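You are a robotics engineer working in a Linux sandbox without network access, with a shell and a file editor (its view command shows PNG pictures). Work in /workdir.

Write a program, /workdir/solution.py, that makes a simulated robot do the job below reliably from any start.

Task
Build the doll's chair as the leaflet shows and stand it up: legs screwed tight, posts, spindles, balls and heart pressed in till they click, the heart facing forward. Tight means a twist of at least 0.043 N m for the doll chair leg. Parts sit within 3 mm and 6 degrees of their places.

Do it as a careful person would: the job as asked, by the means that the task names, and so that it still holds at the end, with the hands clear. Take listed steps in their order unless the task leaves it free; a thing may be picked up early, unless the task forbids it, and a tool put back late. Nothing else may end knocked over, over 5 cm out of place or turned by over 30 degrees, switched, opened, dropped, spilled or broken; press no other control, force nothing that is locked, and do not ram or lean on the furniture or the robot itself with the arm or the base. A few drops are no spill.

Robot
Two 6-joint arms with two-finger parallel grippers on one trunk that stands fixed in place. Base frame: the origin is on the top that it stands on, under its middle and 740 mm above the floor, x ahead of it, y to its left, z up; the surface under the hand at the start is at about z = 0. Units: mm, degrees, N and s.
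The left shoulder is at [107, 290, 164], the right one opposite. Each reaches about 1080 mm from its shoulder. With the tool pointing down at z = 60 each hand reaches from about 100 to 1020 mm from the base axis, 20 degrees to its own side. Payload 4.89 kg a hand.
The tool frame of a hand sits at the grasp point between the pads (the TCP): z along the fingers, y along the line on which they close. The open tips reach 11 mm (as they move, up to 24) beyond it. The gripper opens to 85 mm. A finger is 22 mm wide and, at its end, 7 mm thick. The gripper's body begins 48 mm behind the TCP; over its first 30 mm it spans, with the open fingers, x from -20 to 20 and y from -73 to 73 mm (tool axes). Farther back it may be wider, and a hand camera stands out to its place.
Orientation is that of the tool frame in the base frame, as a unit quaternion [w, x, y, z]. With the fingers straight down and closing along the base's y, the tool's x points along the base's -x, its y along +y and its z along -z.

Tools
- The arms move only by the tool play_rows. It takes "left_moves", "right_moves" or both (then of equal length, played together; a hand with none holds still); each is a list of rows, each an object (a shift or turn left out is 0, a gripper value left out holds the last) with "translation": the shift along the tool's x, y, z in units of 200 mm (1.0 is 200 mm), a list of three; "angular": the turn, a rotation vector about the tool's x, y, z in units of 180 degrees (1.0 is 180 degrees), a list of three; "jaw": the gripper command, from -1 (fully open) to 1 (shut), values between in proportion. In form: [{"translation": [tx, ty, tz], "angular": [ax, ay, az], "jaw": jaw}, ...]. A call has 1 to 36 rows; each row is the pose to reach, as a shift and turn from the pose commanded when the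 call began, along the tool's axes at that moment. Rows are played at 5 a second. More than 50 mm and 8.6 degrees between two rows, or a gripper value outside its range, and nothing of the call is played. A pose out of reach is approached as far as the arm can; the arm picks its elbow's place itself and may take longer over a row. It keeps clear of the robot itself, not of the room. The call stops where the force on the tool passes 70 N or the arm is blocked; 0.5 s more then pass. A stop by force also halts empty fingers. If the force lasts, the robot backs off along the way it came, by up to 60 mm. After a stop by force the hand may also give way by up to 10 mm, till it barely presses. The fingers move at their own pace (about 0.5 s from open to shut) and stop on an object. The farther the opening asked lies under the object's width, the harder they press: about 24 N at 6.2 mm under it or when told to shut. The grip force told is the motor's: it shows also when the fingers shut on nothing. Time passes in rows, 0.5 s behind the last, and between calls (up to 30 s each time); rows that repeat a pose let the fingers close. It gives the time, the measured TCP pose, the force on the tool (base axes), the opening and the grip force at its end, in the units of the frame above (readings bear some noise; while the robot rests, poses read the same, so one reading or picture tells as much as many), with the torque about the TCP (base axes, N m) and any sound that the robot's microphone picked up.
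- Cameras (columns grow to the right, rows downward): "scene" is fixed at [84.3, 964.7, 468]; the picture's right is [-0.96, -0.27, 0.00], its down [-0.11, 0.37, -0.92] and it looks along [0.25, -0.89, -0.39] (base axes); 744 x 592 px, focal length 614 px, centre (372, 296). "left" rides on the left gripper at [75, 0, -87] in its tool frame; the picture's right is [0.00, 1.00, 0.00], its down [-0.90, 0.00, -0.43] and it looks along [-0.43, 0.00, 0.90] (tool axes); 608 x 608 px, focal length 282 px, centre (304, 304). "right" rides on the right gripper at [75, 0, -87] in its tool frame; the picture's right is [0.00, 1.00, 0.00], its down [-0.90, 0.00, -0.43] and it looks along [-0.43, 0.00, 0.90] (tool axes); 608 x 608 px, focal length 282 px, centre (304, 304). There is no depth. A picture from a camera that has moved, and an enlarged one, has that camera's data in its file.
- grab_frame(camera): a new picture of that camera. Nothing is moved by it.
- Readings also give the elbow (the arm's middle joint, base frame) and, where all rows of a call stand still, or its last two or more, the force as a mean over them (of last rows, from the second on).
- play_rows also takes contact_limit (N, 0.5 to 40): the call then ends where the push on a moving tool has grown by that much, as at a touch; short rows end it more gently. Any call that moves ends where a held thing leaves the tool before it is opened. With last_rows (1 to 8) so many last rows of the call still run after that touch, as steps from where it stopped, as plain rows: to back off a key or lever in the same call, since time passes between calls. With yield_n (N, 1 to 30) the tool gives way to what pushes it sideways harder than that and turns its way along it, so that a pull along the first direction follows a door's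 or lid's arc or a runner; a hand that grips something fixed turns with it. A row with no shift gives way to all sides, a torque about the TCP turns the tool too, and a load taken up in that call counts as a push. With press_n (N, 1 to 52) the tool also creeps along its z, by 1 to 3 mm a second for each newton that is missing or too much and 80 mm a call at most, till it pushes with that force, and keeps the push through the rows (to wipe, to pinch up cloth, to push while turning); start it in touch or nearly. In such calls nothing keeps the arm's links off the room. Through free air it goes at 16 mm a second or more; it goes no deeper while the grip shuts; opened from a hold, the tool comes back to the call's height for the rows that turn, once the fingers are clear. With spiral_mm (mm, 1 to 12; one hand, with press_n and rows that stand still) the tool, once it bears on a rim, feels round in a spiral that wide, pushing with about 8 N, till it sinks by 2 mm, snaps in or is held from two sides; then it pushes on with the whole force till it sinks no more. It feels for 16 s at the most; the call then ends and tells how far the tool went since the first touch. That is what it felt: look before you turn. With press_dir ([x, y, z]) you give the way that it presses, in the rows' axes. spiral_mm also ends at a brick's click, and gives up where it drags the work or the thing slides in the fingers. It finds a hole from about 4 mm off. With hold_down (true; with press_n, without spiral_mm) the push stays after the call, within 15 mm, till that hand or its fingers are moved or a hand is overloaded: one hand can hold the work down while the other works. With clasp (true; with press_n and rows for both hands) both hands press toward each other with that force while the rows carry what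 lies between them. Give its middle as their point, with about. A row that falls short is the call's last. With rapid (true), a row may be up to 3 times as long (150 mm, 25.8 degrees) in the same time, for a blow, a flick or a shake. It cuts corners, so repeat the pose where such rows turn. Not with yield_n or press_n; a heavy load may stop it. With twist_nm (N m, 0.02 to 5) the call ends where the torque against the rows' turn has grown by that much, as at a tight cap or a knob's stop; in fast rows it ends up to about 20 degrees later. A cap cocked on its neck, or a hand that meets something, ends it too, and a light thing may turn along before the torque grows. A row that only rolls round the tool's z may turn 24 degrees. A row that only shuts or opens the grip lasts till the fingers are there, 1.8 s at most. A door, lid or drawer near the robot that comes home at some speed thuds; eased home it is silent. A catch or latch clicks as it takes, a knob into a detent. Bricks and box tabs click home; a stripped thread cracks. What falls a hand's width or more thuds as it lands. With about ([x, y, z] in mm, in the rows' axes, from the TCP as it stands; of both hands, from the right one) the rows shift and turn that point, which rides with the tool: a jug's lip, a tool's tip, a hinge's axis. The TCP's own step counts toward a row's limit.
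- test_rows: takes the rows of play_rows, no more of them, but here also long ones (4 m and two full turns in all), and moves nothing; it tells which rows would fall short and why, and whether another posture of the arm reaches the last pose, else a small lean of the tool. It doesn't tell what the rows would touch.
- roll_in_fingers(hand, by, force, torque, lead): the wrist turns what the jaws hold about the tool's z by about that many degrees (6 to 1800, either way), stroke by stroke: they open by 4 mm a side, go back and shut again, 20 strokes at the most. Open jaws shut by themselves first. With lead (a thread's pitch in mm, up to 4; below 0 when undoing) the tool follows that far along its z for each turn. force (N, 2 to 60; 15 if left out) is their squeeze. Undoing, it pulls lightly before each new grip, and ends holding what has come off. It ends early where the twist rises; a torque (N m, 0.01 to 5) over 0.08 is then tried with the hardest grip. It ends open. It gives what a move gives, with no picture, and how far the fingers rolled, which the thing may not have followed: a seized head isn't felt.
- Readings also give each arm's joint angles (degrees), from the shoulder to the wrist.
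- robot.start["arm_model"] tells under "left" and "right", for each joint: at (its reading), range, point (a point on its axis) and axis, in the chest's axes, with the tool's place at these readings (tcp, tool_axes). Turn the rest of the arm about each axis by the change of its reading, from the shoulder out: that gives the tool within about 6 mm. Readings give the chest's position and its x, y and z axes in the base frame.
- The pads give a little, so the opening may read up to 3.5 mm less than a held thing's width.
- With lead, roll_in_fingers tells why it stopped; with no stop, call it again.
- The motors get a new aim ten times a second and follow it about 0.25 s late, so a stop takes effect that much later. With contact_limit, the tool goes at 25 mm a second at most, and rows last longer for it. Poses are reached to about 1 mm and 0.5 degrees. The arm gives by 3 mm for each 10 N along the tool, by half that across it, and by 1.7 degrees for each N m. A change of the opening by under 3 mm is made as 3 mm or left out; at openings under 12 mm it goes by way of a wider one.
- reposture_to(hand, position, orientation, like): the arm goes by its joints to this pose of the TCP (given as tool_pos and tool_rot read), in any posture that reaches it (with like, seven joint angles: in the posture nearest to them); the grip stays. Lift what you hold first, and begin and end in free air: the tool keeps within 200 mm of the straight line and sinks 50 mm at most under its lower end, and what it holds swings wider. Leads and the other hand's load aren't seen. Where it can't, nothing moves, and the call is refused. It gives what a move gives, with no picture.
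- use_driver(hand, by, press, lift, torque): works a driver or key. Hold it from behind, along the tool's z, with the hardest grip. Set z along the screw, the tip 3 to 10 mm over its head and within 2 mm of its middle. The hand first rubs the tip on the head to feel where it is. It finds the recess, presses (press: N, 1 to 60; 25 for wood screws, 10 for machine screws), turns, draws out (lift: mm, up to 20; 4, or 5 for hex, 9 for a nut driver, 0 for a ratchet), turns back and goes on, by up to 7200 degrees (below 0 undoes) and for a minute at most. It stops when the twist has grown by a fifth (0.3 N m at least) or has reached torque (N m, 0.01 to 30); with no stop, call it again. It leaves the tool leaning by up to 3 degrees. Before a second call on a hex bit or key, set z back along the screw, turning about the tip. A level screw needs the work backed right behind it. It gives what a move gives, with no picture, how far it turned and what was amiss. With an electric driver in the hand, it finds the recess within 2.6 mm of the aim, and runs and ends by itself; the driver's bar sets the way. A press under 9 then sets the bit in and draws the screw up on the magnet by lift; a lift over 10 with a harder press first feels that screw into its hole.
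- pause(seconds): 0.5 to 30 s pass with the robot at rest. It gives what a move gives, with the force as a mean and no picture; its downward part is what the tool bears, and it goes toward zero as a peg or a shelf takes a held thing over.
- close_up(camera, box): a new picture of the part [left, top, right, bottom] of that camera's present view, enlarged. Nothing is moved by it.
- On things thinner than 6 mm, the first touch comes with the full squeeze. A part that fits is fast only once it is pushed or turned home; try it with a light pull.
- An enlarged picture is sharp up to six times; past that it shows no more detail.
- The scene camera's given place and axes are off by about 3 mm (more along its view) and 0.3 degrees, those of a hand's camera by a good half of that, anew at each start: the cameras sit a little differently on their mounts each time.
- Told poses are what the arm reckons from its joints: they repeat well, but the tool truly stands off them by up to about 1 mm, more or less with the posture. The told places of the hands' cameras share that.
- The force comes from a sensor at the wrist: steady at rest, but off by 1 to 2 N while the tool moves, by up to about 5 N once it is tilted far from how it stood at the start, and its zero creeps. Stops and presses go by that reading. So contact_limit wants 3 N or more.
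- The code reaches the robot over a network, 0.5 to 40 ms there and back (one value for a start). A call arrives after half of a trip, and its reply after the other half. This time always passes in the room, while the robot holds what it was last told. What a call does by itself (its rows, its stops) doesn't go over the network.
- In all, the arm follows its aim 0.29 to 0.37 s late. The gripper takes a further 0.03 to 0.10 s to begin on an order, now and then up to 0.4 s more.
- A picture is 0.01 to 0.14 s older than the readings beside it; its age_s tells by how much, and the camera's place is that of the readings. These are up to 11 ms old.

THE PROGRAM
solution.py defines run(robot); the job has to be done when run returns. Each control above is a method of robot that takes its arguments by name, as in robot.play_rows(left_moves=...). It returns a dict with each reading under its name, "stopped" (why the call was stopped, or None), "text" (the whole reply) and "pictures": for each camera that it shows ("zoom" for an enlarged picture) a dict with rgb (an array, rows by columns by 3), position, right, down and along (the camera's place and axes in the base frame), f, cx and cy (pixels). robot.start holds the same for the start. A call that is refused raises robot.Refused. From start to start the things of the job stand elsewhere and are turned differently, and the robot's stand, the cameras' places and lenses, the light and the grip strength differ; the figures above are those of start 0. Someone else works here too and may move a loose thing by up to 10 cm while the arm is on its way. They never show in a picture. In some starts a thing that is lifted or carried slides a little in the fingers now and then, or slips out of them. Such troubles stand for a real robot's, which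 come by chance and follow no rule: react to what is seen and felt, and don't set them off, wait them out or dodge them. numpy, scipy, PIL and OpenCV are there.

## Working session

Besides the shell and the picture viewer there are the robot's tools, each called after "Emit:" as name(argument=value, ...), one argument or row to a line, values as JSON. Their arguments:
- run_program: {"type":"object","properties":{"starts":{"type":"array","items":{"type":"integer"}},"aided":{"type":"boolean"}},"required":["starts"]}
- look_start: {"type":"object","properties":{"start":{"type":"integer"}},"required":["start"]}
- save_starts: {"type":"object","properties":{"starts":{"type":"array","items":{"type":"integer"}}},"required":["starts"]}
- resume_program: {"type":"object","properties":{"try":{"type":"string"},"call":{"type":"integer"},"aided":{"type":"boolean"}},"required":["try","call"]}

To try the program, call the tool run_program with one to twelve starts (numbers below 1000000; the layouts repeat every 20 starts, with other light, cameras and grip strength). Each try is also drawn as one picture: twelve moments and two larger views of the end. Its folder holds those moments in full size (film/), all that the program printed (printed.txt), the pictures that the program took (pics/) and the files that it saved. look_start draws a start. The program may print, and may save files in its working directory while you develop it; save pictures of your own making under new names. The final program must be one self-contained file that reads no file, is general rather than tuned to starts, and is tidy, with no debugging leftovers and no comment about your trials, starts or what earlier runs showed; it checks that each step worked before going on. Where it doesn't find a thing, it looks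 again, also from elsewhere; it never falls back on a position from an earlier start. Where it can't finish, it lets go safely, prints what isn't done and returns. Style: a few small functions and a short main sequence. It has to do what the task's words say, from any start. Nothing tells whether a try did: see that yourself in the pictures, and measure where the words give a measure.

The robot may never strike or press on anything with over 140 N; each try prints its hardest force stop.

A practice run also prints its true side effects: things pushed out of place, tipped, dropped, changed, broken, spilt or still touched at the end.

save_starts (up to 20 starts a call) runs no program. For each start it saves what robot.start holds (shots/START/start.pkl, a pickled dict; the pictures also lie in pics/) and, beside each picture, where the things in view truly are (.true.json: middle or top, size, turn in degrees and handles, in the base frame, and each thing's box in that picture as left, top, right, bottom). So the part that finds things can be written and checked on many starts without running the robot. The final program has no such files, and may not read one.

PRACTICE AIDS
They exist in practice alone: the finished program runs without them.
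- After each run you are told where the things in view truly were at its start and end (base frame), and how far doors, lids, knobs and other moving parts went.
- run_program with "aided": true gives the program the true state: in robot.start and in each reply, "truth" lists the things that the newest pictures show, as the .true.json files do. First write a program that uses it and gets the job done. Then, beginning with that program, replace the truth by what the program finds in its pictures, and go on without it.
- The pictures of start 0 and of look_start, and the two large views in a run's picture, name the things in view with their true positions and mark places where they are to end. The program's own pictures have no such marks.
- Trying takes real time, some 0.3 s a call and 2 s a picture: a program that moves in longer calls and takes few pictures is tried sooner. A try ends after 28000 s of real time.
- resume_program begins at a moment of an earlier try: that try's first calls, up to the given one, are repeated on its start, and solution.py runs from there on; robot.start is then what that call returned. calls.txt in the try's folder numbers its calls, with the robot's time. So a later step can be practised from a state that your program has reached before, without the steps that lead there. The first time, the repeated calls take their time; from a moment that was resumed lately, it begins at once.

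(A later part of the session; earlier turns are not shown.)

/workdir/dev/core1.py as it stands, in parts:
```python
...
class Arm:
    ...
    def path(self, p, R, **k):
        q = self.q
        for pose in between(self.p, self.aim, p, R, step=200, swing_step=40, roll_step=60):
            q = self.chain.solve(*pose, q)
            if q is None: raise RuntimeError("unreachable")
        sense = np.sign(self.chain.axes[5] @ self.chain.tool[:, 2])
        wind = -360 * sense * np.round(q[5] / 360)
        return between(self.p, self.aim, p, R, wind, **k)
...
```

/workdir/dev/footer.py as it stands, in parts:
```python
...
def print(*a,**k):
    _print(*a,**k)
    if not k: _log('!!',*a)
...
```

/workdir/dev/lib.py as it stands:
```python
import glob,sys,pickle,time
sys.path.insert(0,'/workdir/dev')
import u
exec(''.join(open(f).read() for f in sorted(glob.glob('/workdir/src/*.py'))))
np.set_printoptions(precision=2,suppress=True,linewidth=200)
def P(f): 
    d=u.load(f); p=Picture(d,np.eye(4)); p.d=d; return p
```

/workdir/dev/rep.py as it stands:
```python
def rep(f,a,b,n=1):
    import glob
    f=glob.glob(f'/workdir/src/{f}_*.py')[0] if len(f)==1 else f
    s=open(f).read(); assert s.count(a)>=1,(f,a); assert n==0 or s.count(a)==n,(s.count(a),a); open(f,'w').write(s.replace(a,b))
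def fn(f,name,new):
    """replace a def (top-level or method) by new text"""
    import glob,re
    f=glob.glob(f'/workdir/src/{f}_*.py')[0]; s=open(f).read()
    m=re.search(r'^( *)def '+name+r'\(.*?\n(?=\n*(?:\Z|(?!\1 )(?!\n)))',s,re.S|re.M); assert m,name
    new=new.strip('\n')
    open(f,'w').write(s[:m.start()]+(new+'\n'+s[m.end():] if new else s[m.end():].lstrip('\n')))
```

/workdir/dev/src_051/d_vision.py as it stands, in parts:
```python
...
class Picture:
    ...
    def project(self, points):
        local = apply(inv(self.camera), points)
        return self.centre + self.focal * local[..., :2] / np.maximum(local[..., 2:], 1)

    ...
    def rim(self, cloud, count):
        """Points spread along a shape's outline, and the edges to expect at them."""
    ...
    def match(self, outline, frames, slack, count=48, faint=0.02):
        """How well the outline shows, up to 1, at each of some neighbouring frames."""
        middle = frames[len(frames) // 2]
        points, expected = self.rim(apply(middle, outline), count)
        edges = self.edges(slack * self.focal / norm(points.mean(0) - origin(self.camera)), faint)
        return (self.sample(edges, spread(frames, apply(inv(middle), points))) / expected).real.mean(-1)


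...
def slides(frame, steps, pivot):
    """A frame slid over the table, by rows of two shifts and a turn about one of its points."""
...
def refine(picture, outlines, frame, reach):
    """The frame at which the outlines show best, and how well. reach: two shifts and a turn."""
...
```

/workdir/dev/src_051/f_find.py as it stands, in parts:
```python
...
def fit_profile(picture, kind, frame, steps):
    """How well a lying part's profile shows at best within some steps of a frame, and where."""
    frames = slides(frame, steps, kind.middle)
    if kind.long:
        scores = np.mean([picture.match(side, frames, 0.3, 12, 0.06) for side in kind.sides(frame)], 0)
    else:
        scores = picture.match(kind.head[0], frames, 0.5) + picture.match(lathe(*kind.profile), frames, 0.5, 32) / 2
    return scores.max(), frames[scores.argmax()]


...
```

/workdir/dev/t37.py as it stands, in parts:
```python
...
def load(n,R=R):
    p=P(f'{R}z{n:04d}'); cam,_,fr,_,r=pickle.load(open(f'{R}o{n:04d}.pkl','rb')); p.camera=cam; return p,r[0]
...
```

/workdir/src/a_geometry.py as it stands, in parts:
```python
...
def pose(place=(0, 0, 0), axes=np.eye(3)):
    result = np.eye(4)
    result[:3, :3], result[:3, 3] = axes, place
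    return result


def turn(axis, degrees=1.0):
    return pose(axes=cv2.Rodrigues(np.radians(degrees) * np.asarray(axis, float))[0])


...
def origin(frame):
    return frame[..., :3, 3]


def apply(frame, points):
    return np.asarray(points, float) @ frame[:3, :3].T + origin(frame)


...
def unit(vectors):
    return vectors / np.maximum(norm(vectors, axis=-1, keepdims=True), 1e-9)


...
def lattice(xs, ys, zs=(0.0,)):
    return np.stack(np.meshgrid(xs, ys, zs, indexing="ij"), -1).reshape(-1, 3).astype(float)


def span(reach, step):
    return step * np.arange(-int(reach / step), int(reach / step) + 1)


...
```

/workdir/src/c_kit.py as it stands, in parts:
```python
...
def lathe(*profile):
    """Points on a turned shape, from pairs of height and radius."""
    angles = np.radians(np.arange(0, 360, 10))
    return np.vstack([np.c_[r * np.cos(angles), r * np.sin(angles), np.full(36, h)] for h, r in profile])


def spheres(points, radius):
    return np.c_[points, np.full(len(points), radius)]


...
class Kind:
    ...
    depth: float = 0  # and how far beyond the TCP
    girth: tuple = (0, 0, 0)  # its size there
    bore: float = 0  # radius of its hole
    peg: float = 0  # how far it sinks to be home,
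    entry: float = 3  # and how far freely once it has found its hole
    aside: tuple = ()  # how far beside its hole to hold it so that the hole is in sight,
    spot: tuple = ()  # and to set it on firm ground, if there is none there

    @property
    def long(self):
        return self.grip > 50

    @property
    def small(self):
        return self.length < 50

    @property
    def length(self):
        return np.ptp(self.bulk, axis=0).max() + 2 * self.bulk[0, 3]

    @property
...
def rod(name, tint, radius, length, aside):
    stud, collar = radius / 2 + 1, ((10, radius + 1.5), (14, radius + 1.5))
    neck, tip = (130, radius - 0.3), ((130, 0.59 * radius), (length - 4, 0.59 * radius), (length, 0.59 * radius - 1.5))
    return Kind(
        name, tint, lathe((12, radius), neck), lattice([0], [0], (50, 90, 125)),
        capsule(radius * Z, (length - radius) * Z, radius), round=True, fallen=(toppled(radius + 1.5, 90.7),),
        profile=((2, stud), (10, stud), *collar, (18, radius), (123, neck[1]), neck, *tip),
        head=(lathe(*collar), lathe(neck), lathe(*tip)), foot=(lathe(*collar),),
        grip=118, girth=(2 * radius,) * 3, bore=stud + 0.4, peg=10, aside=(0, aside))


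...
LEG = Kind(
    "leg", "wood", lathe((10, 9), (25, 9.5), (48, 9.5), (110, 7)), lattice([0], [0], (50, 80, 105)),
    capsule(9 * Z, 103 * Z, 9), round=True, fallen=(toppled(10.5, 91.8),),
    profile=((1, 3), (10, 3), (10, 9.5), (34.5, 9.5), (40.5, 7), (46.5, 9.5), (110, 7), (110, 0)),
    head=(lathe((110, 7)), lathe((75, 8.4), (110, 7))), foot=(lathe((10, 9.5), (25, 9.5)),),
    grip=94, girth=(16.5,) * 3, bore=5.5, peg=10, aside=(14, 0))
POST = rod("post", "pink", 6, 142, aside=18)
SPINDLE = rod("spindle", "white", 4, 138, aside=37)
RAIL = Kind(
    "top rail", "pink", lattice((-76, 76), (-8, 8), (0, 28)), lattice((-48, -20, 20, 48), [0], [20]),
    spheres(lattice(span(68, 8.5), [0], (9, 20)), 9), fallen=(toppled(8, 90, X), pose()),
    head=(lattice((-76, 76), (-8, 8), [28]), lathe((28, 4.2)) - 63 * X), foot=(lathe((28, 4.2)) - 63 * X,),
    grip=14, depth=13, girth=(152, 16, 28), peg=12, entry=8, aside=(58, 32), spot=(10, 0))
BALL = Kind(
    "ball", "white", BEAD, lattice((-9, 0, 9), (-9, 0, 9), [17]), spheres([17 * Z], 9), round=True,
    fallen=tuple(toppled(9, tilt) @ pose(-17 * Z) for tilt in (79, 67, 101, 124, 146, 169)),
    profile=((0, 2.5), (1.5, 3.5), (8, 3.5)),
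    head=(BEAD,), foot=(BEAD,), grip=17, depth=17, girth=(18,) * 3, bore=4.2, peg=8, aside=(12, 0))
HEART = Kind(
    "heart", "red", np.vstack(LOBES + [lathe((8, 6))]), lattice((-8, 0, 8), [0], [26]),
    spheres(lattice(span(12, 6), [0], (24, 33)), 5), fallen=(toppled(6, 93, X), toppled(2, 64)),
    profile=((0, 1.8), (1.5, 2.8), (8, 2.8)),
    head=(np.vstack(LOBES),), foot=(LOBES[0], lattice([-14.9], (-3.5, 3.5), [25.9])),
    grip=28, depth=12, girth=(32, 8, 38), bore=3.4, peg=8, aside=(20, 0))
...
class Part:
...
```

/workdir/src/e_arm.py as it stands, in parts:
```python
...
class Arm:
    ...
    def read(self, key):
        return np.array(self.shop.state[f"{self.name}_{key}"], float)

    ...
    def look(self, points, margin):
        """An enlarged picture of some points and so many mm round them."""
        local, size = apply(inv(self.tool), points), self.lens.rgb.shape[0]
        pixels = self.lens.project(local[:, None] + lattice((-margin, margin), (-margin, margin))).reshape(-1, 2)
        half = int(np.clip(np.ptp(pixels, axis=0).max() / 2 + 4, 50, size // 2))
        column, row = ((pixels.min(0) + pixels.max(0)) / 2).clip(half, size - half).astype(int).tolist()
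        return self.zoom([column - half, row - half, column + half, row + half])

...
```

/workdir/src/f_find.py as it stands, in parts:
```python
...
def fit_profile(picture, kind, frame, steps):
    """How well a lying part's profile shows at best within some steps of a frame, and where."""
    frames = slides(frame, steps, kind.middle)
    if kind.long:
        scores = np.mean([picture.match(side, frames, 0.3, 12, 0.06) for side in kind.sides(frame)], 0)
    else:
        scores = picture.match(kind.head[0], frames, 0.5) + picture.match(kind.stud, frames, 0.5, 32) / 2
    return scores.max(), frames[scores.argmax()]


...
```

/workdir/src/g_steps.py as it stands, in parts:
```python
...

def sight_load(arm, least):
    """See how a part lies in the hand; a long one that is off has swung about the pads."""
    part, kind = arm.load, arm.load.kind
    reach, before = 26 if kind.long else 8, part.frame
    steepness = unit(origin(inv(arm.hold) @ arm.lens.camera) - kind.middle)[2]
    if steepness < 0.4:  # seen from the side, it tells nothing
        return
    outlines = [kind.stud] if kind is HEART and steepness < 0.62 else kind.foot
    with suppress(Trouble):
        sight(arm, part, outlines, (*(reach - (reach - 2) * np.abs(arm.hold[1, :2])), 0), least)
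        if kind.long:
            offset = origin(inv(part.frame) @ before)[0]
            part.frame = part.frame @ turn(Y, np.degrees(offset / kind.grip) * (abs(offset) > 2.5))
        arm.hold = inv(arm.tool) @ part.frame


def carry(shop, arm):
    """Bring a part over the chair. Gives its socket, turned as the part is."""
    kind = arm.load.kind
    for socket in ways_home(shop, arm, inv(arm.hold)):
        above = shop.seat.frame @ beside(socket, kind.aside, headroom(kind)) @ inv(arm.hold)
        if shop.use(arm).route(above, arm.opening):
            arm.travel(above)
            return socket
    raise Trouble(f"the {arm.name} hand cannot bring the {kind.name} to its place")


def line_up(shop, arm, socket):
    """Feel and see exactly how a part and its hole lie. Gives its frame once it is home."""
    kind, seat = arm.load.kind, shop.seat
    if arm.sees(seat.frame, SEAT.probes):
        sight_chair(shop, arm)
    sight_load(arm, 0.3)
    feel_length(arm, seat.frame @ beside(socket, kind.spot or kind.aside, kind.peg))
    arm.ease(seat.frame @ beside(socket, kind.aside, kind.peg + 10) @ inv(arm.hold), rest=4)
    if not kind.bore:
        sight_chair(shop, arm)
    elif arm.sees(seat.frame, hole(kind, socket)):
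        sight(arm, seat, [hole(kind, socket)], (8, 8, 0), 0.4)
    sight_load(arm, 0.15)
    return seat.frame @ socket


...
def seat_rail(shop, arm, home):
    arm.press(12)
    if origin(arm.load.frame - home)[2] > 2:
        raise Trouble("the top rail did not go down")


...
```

View /workdir/dev/m.jpg

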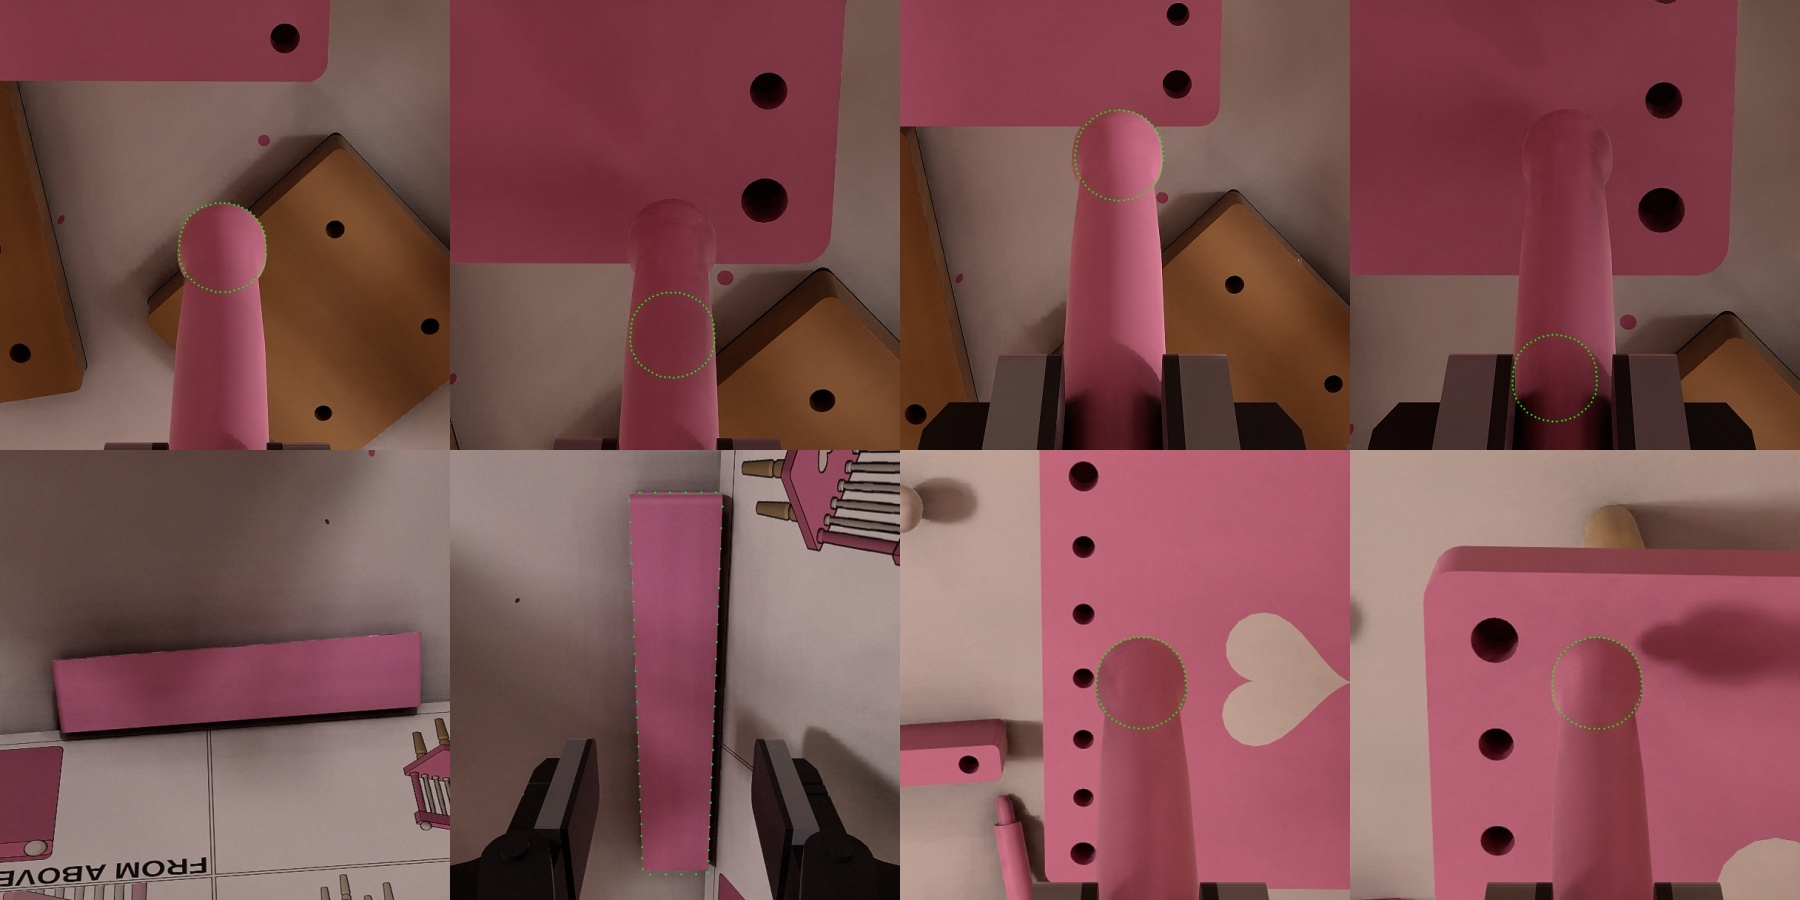

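```bash
cd /workdir/dev && cat > t48.py <<'EOF'
from lib import *
import re,os
def arc(h,r):
    ring=lathe((h,r)); return tuple(ring[[i,i+2]] for i in range(10,26,2))
K={'leg':(LEG,arc(10,9.5)),'post':(POST,arc(10,7.5)),'spindle':(SPINDLE,arc(10,5.5))}
out=[]
for f in sorted(glob.glob('/workdir/runs/05[34]*/log.txt')+glob.glob('/workdir/runs/04[79]*/log.txt'))[int(sys.argv[1])::2]:
    r=os.path.dirname(f)
    for l in open(f):
        m=re.match(r'\[(\d+)\|\d+\]\s+sight load . (leg|post|spindle).*err=\[(.*?)\].*tilt=(\d+)',l)
        if not m: continue
        n=int(m[1]); kind,foot=K[m[2]]
        cam,o,fr,reach,res=pickle.load(open(f'{r}/o{n:04d}.pkl','rb'))
        d=pickle.load(open(f'{r}/z{n:04d}.pkl','rb')); d['rgb']=cv2.imread(f'{r}/z{n:04d}.png')[:,:,::-1]; p=Picture(d,np.eye(4)); p.camera=cam
        F,s=refine(p,foot,fr,reach)
        out.append((r[-12:],n,m[2],int(m[4]),res[1],s,origin(inv(fr)@res[0]),origin(inv(fr)@F)))
pickle.dump(out,open(f'/tmp/f{sys.argv[1]}.pkl','wb'))
EOF
python3 t48.py 0 & python3 t48.py 1; wait; python3 - <<'EOF'
import pickle,numpy as np
np.set_printoptions(precision=2,suppress=True)
o=pickle.load(open('/tmp/f0.pkl','rb'))+pickle.load(open('/tmp/f1.pkl','rb'))
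for k in ('leg','post','spindle'):
    a=[x for x in o if x[2]==k]; d=np.array([x[7]-x[6] for x in a])
    print(k,len(a),'old',np.percentile([x[4] for x in a],[0,5,50]),'new',np.percentile([x[5] for x in a],[0,5,50]),'dx',np.percentile(d[:,0],[2,50,98]),'dy',np.percentile(d[:,1],[2,50,98]))
for x in o:
    if abs(x[7]-x[6]).max()>1.0 or x[5]<.3 or abs(x[7][0])>2.5: print(*x[:4],f'{x[4]:.2f} {x[5]:.2f}',x[6][:2],x[7][:2])
EOF
```

```text
leg 180 old [0.26 0.41 0.49] new [0.38 0.65 0.78] dx [-1.6  -0.09  0.  ] dy [-0.23  0.01  0.11]
post 88 old [0.11 0.27 0.37] new [0.17 0.33 0.66] dx [-4.79 -0.09  9.98] dy [-0.79  0.01  0.37]
spindle 210 old [0.21 0.4  0.46] new [0.27 0.57 0.71] dx [-0.18 -0.09  0.  ] dy [-0.07 -0.    0.08]
047_start214 248 leg 180 0.31 0.39 [7.19 0.76] [-6.47 -0.33]
047_start214 254 leg 176 0.43 0.63 [-6.75 -0.66] [-6.84 -0.71]
054_start405 242 leg 180 0.31 0.69 [2.52 0.08] [0.99 0.47]
054_start405 462 post 0 0.26 0.40 [17.75  0.15] [0.09 0.33]
054_start405 603 post 9 0.28 0.29 [-15.58   0.01] [27.02 -1.57]
054_start405 609 post 9 0.13 0.17 [24.68 -1.77] [28.56 -2.28]
054_start409 55 leg 180 0.34 0.77 [ 3.97 -0.08] [ 1.35 -0.31]
054_start412 369 post 0 0.32 0.27 [-0.27 -0.28] [-0.54  0.17]
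054_start412 394 post 0 0.28 0.19 [ 0.09 -0.32] [-23.13  -2.25]
054_start419 388 post 0 0.11 0.52 [-27.46  -1.74] [-0.09  0.5 ]
047_start213 55 leg 180 0.37 0.69 [3.34 0.46] [0.99 0.26]
053_start311 182 leg 180 0.26 0.60 [2.97 0.35] [1.26 0.01]
054_start408 483 spindle 0 0.21 0.27 [22.46 -1.23] [-4.4   2.31]
054_start417 508 spindle 0 0.33 0.39 [ 0.9 -0.1] [-4.13  0.5 ]
```

```bash
cd /workdir/dev && cat > t49.py <<'EOF'
from lib import *
def arc(h,r):
    ring=lathe((h,r)); return tuple(ring[[i,i+2]] for i in range(10,26,2))
ims=[]
for r,n,R in [('047_start214',248,9.5),('054_start409',55,9.5),('054_start405',603,7.5),('054_start412',369,7.5),('054_start412',394,7.5),('054_start408',483,5.5),('054_start417',508,5.5),('054_start405',609,7.5)]:
    r='/workdir/runs/'+r
    cam,o,fr,reach,res=pickle.load(open(f'{r}/o{n:04d}.pkl','rb'))
    d=pickle.load(open(f'{r}/z{n:04d}.pkl','rb')); d['rgb']=cv2.imread(f'{r}/z{n:04d}.png')[:,:,::-1]; p=Picture(d,np.eye(4)); p.camera=cam
    foot=arc(10,R); F,s=refine(p,foot,fr,reach)
    steps=lattice(span(26,.25),span(2,.25)); fs=slides(fr,steps,0*Z); sc=np.mean([p.match(a,fs,.25,6) for a in foot],0); G=fs[sc.argmax()]
    print(n,f'{s:.2f}',steps[sc.argmax()],f'{sc.max():.2f}', f'second {sc[abs(steps[:,0]-steps[sc.argmax(),0])>3].max():.2f}')
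    im=p.rgb[:,:,::-1].copy()
    for H,c in ((F,(0,255,0)),(G,(255,255,0))):
        for q in p.project(apply(H,np.vstack(foot))): cv2.circle(im,tuple(np.rint(q).astype(int).tolist()),2,c,-1)
    ims.append(im[60:560,150:460])
cv2.imwrite('m.jpg',np.vstack([np.hstack(ims[:4]),np.hstack(ims[4:])]))
EOF
python3 t49.py
```

```text
248 0.39 [7.  0.5 0. ] 0.53 second 0.52
55 0.77 [ 1.25 -0.25  0.  ] 0.77 second 0.57
603 0.29 [-15.75  -0.25   0.  ] 0.57 second 0.20
369 0.27 [-0.25 -0.25  0.  ] 0.49 second 0.10
394 0.19 [ 0.   -0.25  0.  ] 0.51 second 0.34
483 0.27 [-1.  -1.5  0. ] 0.60 second 0.38
508 0.39 [0.75 0.   0.  ] 0.55 second 0.53
609 0.17 [-16.25   0.25   0.  ] 0.50 second 0.39
```

View /workdir/dev/m.jpg

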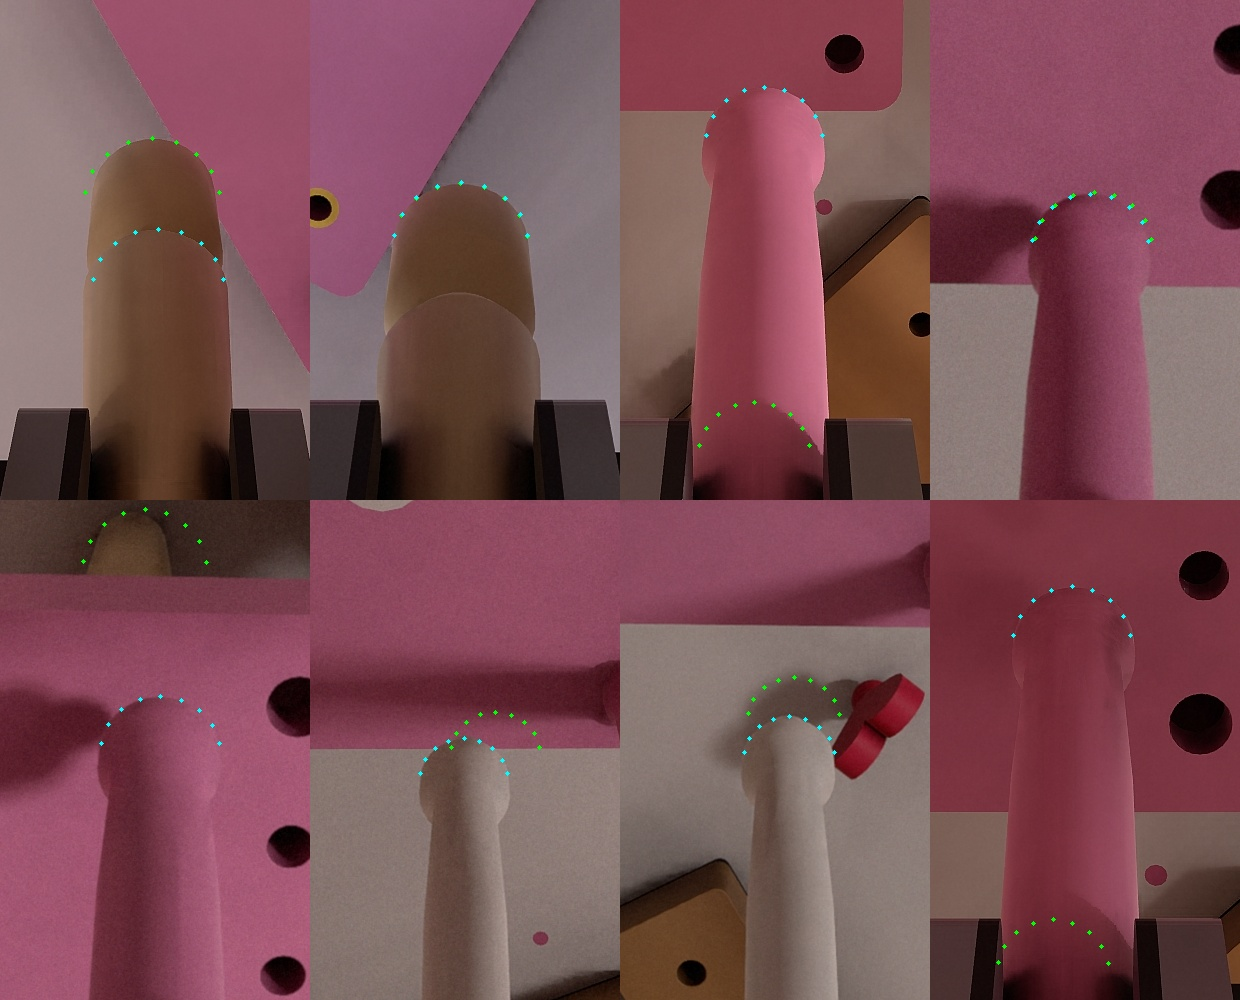

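```bash
cd /workdir && cp -r src dev/src_054 && cat > dev/e.py <<'EOF'
from rep import *
rep('c','''def spheres(points, radius):''','''def arc(height, radius):
    """Straight pieces along that side of a ring which faces the camera of the hand that holds it."""
    return tuple(lathe((height, radius))[[i, i + 2]] for i in range(10, 26, 2))


def spheres(points, radius):''')
rep('c','foot=(lathe(*collar),),','foot=arc(*collar[0]),')
rep('c','foot=(lathe((10, 9.5), (25, 9.5)),),','foot=arc(10, 9.5) + arc(46.5, 9.5),')
fn('g','sight_load','''
def sight_load(arm):
    """See how a part lies in the hand; a long one that is far off has swung about the pads."""
    part, kind = arm.load, arm.load.kind
    steepness = unit(origin(inv(arm.hold) @ arm.lens.camera) - kind.middle)[2]
    outlines, reach = [kind.stud] if kind is HEART and steepness < 0.62 else kind.foot, 26 if kind.long else 8
    picture = arm.look(apply(part.frame, np.vstack(outlines)), reach)
    shifts = lattice(span(reach, 0.25), span(2, 0.25))
    swings = np.degrees(-shifts[:, 0] / kind.grip) * (np.abs(shifts[:, 0]) > 2.5) * kind.long
    frames = part.frame @ [pose(shift) @ turn(Y, swing) for shift, swing in zip(shifts, swings)]
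    scores = np.mean([picture.match(shape, frames, 0.25, 96 // len(outlines)) for shape in outlines], 0)
    scores -= np.minimum(norm(shifts, axis=1), 5) / 50
    if scores.max() > 0.22 and steepness > 0.4:  # seen from the side, it tells nothing
        part.frame = frames[scores.argmax()]
        arm.hold = inv(arm.tool) @ part.frame
''')
rep('g','sight_load(arm, 0.3)','sight_load(arm)')
rep('g','sight_load(arm, 0.15)','sight_load(arm)')
EOF
cd dev && python3 e.py && cat > t48.py <<'EOF'
from lib import *
import re,os,types,lib,inspect
src=open('/workdir/src/g_steps.py').read(); s=src[src.index('def sight_load'):src.index('def carry')].rstrip()+'\n    return scores.max(), scores[abs(shifts[:,0]-shifts[scores.argmax(),0])>2.5].max()\n'; exec(s)
K={'leg':LEG,'post':POST,'spindle':SPINDLE,'top rail':RAIL,'ball':BALL,'heart':HEART}
out=[]
for f in sorted(glob.glob('/workdir/runs/05[034]*/log.txt')+glob.glob('/workdir/runs/04[79]*/log.txt'))[int(sys.argv[1])::2]:
    r=os.path.dirname(f)
    for l in open(f):
        m=re.match(r'\[(\d+)\|\d+\]\s+sight load . (leg|post|spindle|top rail|ball|heart).*err=\[(.*?)\].*tilt=(\d+)',l)
        if not m: continue
        n=int(m[1]); kind=K[m[2]]
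        cam,o,fr,reach,res=pickle.load(open(f'{r}/o{n:04d}.pkl','rb'))
        d=pickle.load(open(f'{r}/z{n:04d}.pkl','rb')); d['rgb']=cv2.imread(f'{r}/z{n:04d}.png')[:,:,::-1]; p=Picture(d,np.eye(4)); p.camera=cam
        arm=types.SimpleNamespace(load=Part(kind,fr),hold=fr,tool=np.eye(4),lens=p,look=lambda *a:p)
        s,s2=sight_load(arm); F=arm.load.frame
        out.append((r[-12:],n,m[2],int(m[4]),res[1],s,origin(inv(fr)@res[0]),origin(inv(fr)@F),s2))
pickle.dump(out,open(f'/tmp/f{sys.argv[1]}.pkl','wb'))
EOF
python3 t48.py 0 & python3 t48.py 1; wait; cat > t48b.py <<'EOF'
import pickle,numpy as np
np.set_printoptions(precision=2,suppress=True)
o=pickle.load(open('/tmp/f0.pkl','rb'))+pickle.load(open('/tmp/f1.pkl','rb'))
for k in ('leg','post','spindle','top rail','ball','heart'):
    a=[x for x in o if x[2]==k]; d=np.array([x[7]-x[6] for x in a])
    print(k,len(a),'new',np.percentile([x[5] for x in a],[0,5,50]),'2nd',np.percentile([x[8] for x in a],[50,100]),'dx',np.percentile(d[:,0],[5,50,95]),'dy',np.percentile(d[:,1],[5,50,95]))
for x in o:
    if abs(x[7]-x[6]).max()>1.0 or x[5]-x[8]<.1 or abs(x[7][0])>2.5: print(*x[:4],f'{x[4]:.2f} {x[5]:.2f} {x[8]:.2f}',x[6][:2],x[7][:2])
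EOF
python3 t48b.py
```

```text
leg 180 new [0.2  0.38 0.46] 2nd [0.25 0.34] dx [-0.28 -0.12  0.03] dy [-0.17  0.02  0.17]
post 88 new [0.35 0.49 0.66] 2nd [0.09 0.24] dx [-0.22 -0.05  0.07] dy [-0.13  0.04  0.23]
spindle 210 new [0.47 0.57 0.72] 2nd [0.14 0.43] dx [-0.25 -0.09  0.02] dy [-0.11  0.    0.13]
top rail 40 new [0.38 0.57 0.71] 2nd [0.01 0.06] dx [-0.17 -0.    0.09] dy [-0.12 -0.01  0.13]
ball 80 new [0.46 0.5  0.54] 2nd [0.14 0.23] dx [-0.08  0.08  0.25] dy [-0.21  0.02  0.17]
heart 46 new [0.26 0.3  0.63] 2nd [0.42 0.56] dx [0.02 0.59 5.1 ] dy [-0.62 -0.04  0.69]
047_start214 248 leg 180 0.31 0.20 0.15 [7.19 0.76] [0. 0.]
047_start214 254 leg 176 0.43 0.34 0.21 [-6.75 -0.66] [-8.   -0.75]
053_start300 600 heart 2 0.63 0.62 0.45 [-0.08 -0.77] [ 1.5  -0.75]
053_start300 606 heart 2 0.59 0.63 0.38 [0.33 0.63] [2. 0.]
053_start302 607 heart 2 0.56 0.55 0.36 [-0.33  1.5 ] [1.75 1.5 ]
053_start302 613 heart 2 0.48 0.49 0.47 [0.17 0.4 ] [2. 0.]
053_start311 182 leg 180 0.26 0.35 0.18 [2.97 0.35] [1.25 0.  ]
053_start311 188 leg 180 0.38 0.34 0.30 [ 1.53 -0.06] [ 1.25 -0.25]
054_start408 483 spindle 0 0.21 0.57 0.28 [22.46 -1.23] [-1.  -1.5]
054_start410 618 heart 1 0.39 0.68 0.35 [-1.99  0.5 ] [0.5 0.5]
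054_start410 624 heart 1 0.42 0.64 0.33 [2.82 0.04] [3.25 0.  ]
054_start417 508 spindle 0 0.33 0.53 0.43 [ 0.9 -0.1] [ 0.75 -0.25]
047_start213 55 leg 180 0.37 0.40 0.27 [3.34 0.46] [1.   0.25]
047_start218 612 heart 0 0.64 0.61 0.52 [-0.08  0.4 ] [1.5  0.25]
/050_start77 239 heart 1 0.57 0.56 0.29 [ 2.83 -0.29] [ 3.25 -0.75]
053_start301 605 heart 1 0.58 0.62 0.56 [-1.57 -1.63] [-1. -1.]
053_start303 652 heart 0 0.46 0.35 0.11 [-4.47  0.33] [ 0.75 -0.25]
053_start303 658 heart 0 0.41 0.27 0.10 [-0.08 -0.17] [ 5.25 -0.5 ]
053_start303 789 heart 0 0.43 0.28 0.14 [-0.    0.35] [ 4.75 -0.25]
053_start303 795 heart 0 0.44 0.26 0.13 [-0.58 -0.21] [ 4.75 -0.75]
054_start405 242 leg 180 0.31 0.45 0.30 [2.52 0.08] [1.  0.5]
054_start405 462 post 0 0.26 0.56 0.16 [17.75  0.15] [0.   0.25]
054_start405 603 post 9 0.28 0.53 0.02 [-15.58   0.01] [-17.5   -0.25]
054_start405 609 post 9 0.13 0.35 0.03 [24.68 -1.77] [-18.     0.25]
054_start409 55 leg 180 0.34 0.45 0.28 [ 3.97 -0.08] [ 1.25 -0.25]
054_start409 61 leg 178 0.50 0.59 0.31 [-2.25 -0.43] [-2.75 -0.25]
054_start412 613 heart 0 0.60 0.63 0.54 [-0.25  0.44] [-0.25 -0.25]
054_start412 619 heart 0 0.61 0.58 0.50 [ 0.08 -0.96] [ 0. -1.]
054_start415 602 heart 0 0.63 0.54 0.35 [ 0.17 -0.6 ] [ 2.5 -0.5]
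054_start415 608 heart 0 0.54 0.56 0.46 [0.17 0.48] [2.75 0.  ]
054_start419 388 post 0 0.11 0.49 0.21 [-27.46  -1.74] [0.  0.5]
```

```bash
cd /workdir/dev && cat > t49.py <<'EOF'
from lib import *
import re,os
def load(r,n):
    r='/workdir/runs/'+r
    cam,o,fr,reach,res=pickle.load(open(f'{r}/o{n:04d}.pkl','rb'))
    d=pickle.load(open(f'{r}/z{n:04d}.pkl','rb')); d['rgb']=cv2.imread(f'{r}/z{n:04d}.png')[:,:,::-1]; p=Picture(d,np.eye(4)); p.camera=cam
    return p,fr,res[0]
tot=0; H=np.arange(40,54,.5); R=np.arange(7.5,10.3,.1)
for r in ('054_start407','054_start408','053_start313','054_start412'):
  for l in open(f'/workdir/runs/{r}/log.txt'):
    m=re.match(r'\[(\d+)\|\d+\]\s+sight load . leg',l)
    if m:
        p,fr,F=load(r,int(m[1])); F,s=refine(p,arc(10,9.5),F,(2,2,0))
        tot=tot+np.array([[np.mean([p.match(a,F[None],.25,4) for a in arc(h,x)[1::2]]) for x in R[::2]] for h in H[::1]])/32
for i in np.argsort(-tot.ravel())[:4]: a,b=np.unravel_index(i,tot.shape); print(H[a],R[::2][b],tot[a,b])
ims=[]
for r,n in [('053_start300',600),('053_start302',613),('054_start415',602),('054_start410',618)]:
    p,fr,F=load(r,n); im=p.rgb[:,:,::-1].copy()
    for a,c in zip(HEART.foot,((0,255,0),(255,255,0))):
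        for q in p.project(p.rim(apply(F,a),14)[0]): cv2.circle(im,tuple(np.rint(q).astype(int).tolist()),2,c,-1)
        print(n,p.match(a,slides(F,lattice(span(3,.5),[0]),0*Z),.25,48))
    ims.append(im[100:500,130:480])
cv2.imwrite('m.jpg',np.hstack(ims))
EOF
python3 t49.py
```

```text
41.5 8.299999999999997 0.3308653339250892
41.0 7.899999999999999 0.3305956078169463
41.5 8.099999999999998 0.3295254257376326
40.5 7.699999999999999 0.32800774480859696
600 [0.37 0.34 0.36 0.41 0.45 0.36 0.54 0.36 0.4  0.49 0.41 0.42 0.39]
600 [0.26 0.22 0.17 0.55 0.38 0.04 0.6  0.11 0.46 0.71 0.58 0.48 0.54]
613 [0.2  0.24 0.24 0.29 0.35 0.4  0.3  0.23 0.2  0.28 0.24 0.23 0.16]
613 [-0.01  0.01  0.    0.24  0.41  0.37  0.36  0.32  0.06  0.5   0.58  0.65  0.26]
602 [0.35 0.39 0.42 0.37 0.38 0.46 0.52 0.5  0.42 0.4  0.45 0.42 0.38]
602 [0.03 0.1  0.31 0.28 0.23 0.02 0.59 0.28 0.41 0.34 0.66 0.69 0.54]
618 [0.33 0.37 0.34 0.33 0.34 0.36 0.44 0.37 0.44 0.4  0.45 0.48 0.36]
618 [0.3  0.24 0.21 0.17 0.18 0.23 0.44 0.28 0.05 0.4  0.13 0.89 0.38]
```

View /workdir/dev/m.jpg

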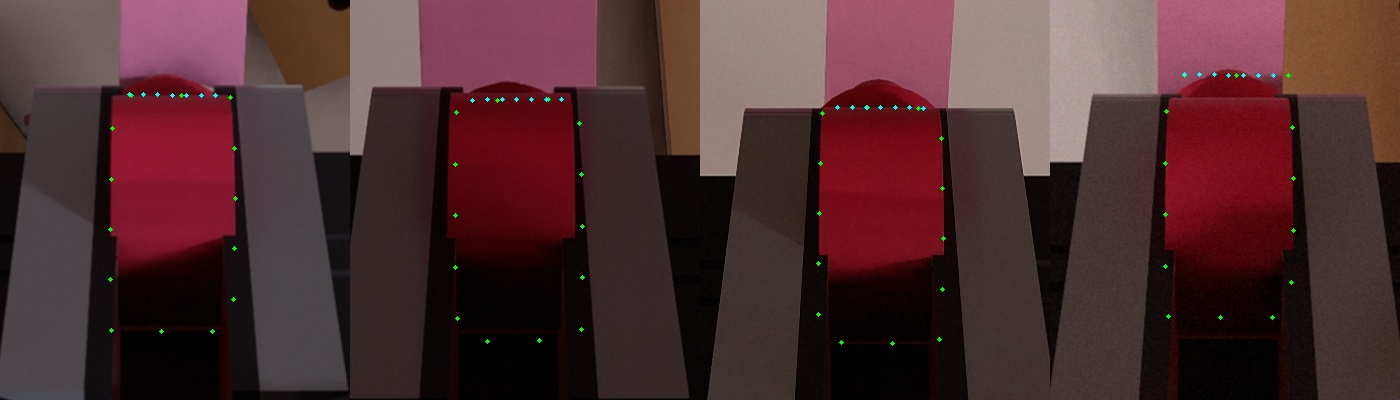

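```bash
cd /workdir && cat > dev/e.py <<'EOF'
from rep import *
rep('c','foot=arc(10, 9.5) + arc(46.5, 9.5),','foot=arc(10, 9.5),')
rep('g','''    outlines, reach = [kind.stud] if kind is HEART and steepness < 0.62 else kind.foot, 26 if kind.long else 8
''','''    outlines, reach = HEART_COLLAR if kind is HEART and steepness < 0.86 else kind.foot, 26 if kind.long else 8
''')
rep('c','''BEAD = ''','''HEART_COLLAR = arc(8, 6)[1:-1]  # from steeply above, the lobes hide it
BEAD = ''')
rep('c','''    @property
    def stud(self):
        return lathe(*self.profile[:3])

''','')
rep('f','picture.match(kind.stud, frames','picture.match(lathe(*kind.profile), frames')
EOF
cd dev && python3 e.py && sed -i 's/(leg|post|spindle|top rail|ball|heart)/(leg|heart)/' t48.py && sed -i "s/^for k in .*/for k in ('leg','heart'):/" t48b.py && (python3 t48.py 0 & python3 t48.py 1; wait); python3 t48b.py
```

```text
leg 180 new [0.41 0.69 0.79] 2nd [0.42 0.53] dx [-0.22 -0.07  0.06] dy [-0.13  0.02  0.16]
heart 46 new [0.4  0.47 0.55] 2nd [0.31 0.48] dx [-0.92 -0.46  4.93] dy [-0.79 -0.07  0.54]
047_start214 248 leg 180 0.31 0.41 0.39 [7.19 0.76] [8.25 0.75]
047_start214 254 leg 176 0.43 0.65 0.39 [-6.75 -0.66] [-7.75 -0.75]
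053_start311 182 leg 180 0.26 0.65 0.25 [2.97 0.35] [1.25 0.  ]
054_start410 618 heart 1 0.39 0.54 0.30 [-1.99  0.5 ] [-0.75  1.  ]
047_start213 55 leg 180 0.37 0.69 0.46 [3.34 0.46] [1.   0.25]
/050_start77 233 heart 1 0.59 0.58 0.36 [-2.17  0.58] [-2.75  0.  ]
/050_start77 239 heart 1 0.57 0.65 0.26 [ 2.83 -0.29] [ 1.75 -0.75]
053_start303 652 heart 0 0.46 0.62 0.15 [-4.47  0.33] [ 0.75 -0.25]
053_start303 658 heart 0 0.41 0.40 0.22 [-0.08 -0.17] [ 5.25 -0.75]
053_start303 789 heart 0 0.43 0.48 0.17 [-0.    0.35] [4.5 0. ]
053_start303 795 heart 0 0.44 0.46 0.19 [-0.58 -0.21] [ 4.5  -0.75]
054_start405 242 leg 180 0.31 0.71 0.49 [2.52 0.08] [1.  0.5]
054_start409 55 leg 180 0.34 0.73 0.47 [ 3.97 -0.08] [ 1.25 -0.25]
```

```bash
cd /workdir && ls src dev && wc -l src/* && cat dev/mk && free -m
```

```text
dev:
__pycache__
addearlier.py
aid1.py
core1.py
e.py
fallback_041.py
footer.py
inject_off.py
k1.py
kin.py
layouts.png
layouts.py
lg
lib.py
lib0.py
m.jpg
m2.jpg
mk
mont.py
mv
o1.txt
o2.txt
rep.py
sh
src_026
src_047
src_051
src_054
src_held
sv.py
t1.py
t10.py
t11.py
t12.py
t13.py
t14.py
t15.py
t16.py
t17.py
t18.py
t19.py
t2.py
t20.py
t21.py
t22.py
t23.py
t24.py
t25.py
t26.py
t27.py
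t28.py
t29.py
t3.py
t30.py
t31.py
t32.py
t33.py
t34.py
t35.py
t36.py
t37.py
t38.py
t39.py
t4.py
t40.py
t41.py
t42.py
t43.py
t44.py
t45.py
t46.py
t47.py
t48.py
t48b.py
t49.py
t5.py
t6.py
t7.py
t8.py
t9.py
tr.py
u.py

src:
a_geometry.py
b_kinematics.py
c_kit.py
d_vision.py
e_arm.py
f_find.py
g_steps.py
h_main.py
  108 src/a_geometry.py
   67 src/b_kinematics.py
  165 src/c_kit.py
  241 src/d_vision.py
  295 src/e_arm.py
  304 src/f_find.py
  554 src/g_steps.py
   65 src/h_main.py
 1799 total
#!/bin/bash
# mk [final | resume-state-file]
cd /workdir; cat src/*.py > solution.py
if [ "$1" != final ]; then cat dev/footer.py >> solution.py; [ -n "$1" ] && sed -i "s#^RESUME=None#RESUME='/workdir/$1'#" solution.py; fi
python3 -m py_compile solution.py && wc -l solution.py
               total        used        free      shared  buff/cache   available
Mem:            3984         369        3579          13         295        3615
Swap:              0           0           0
```

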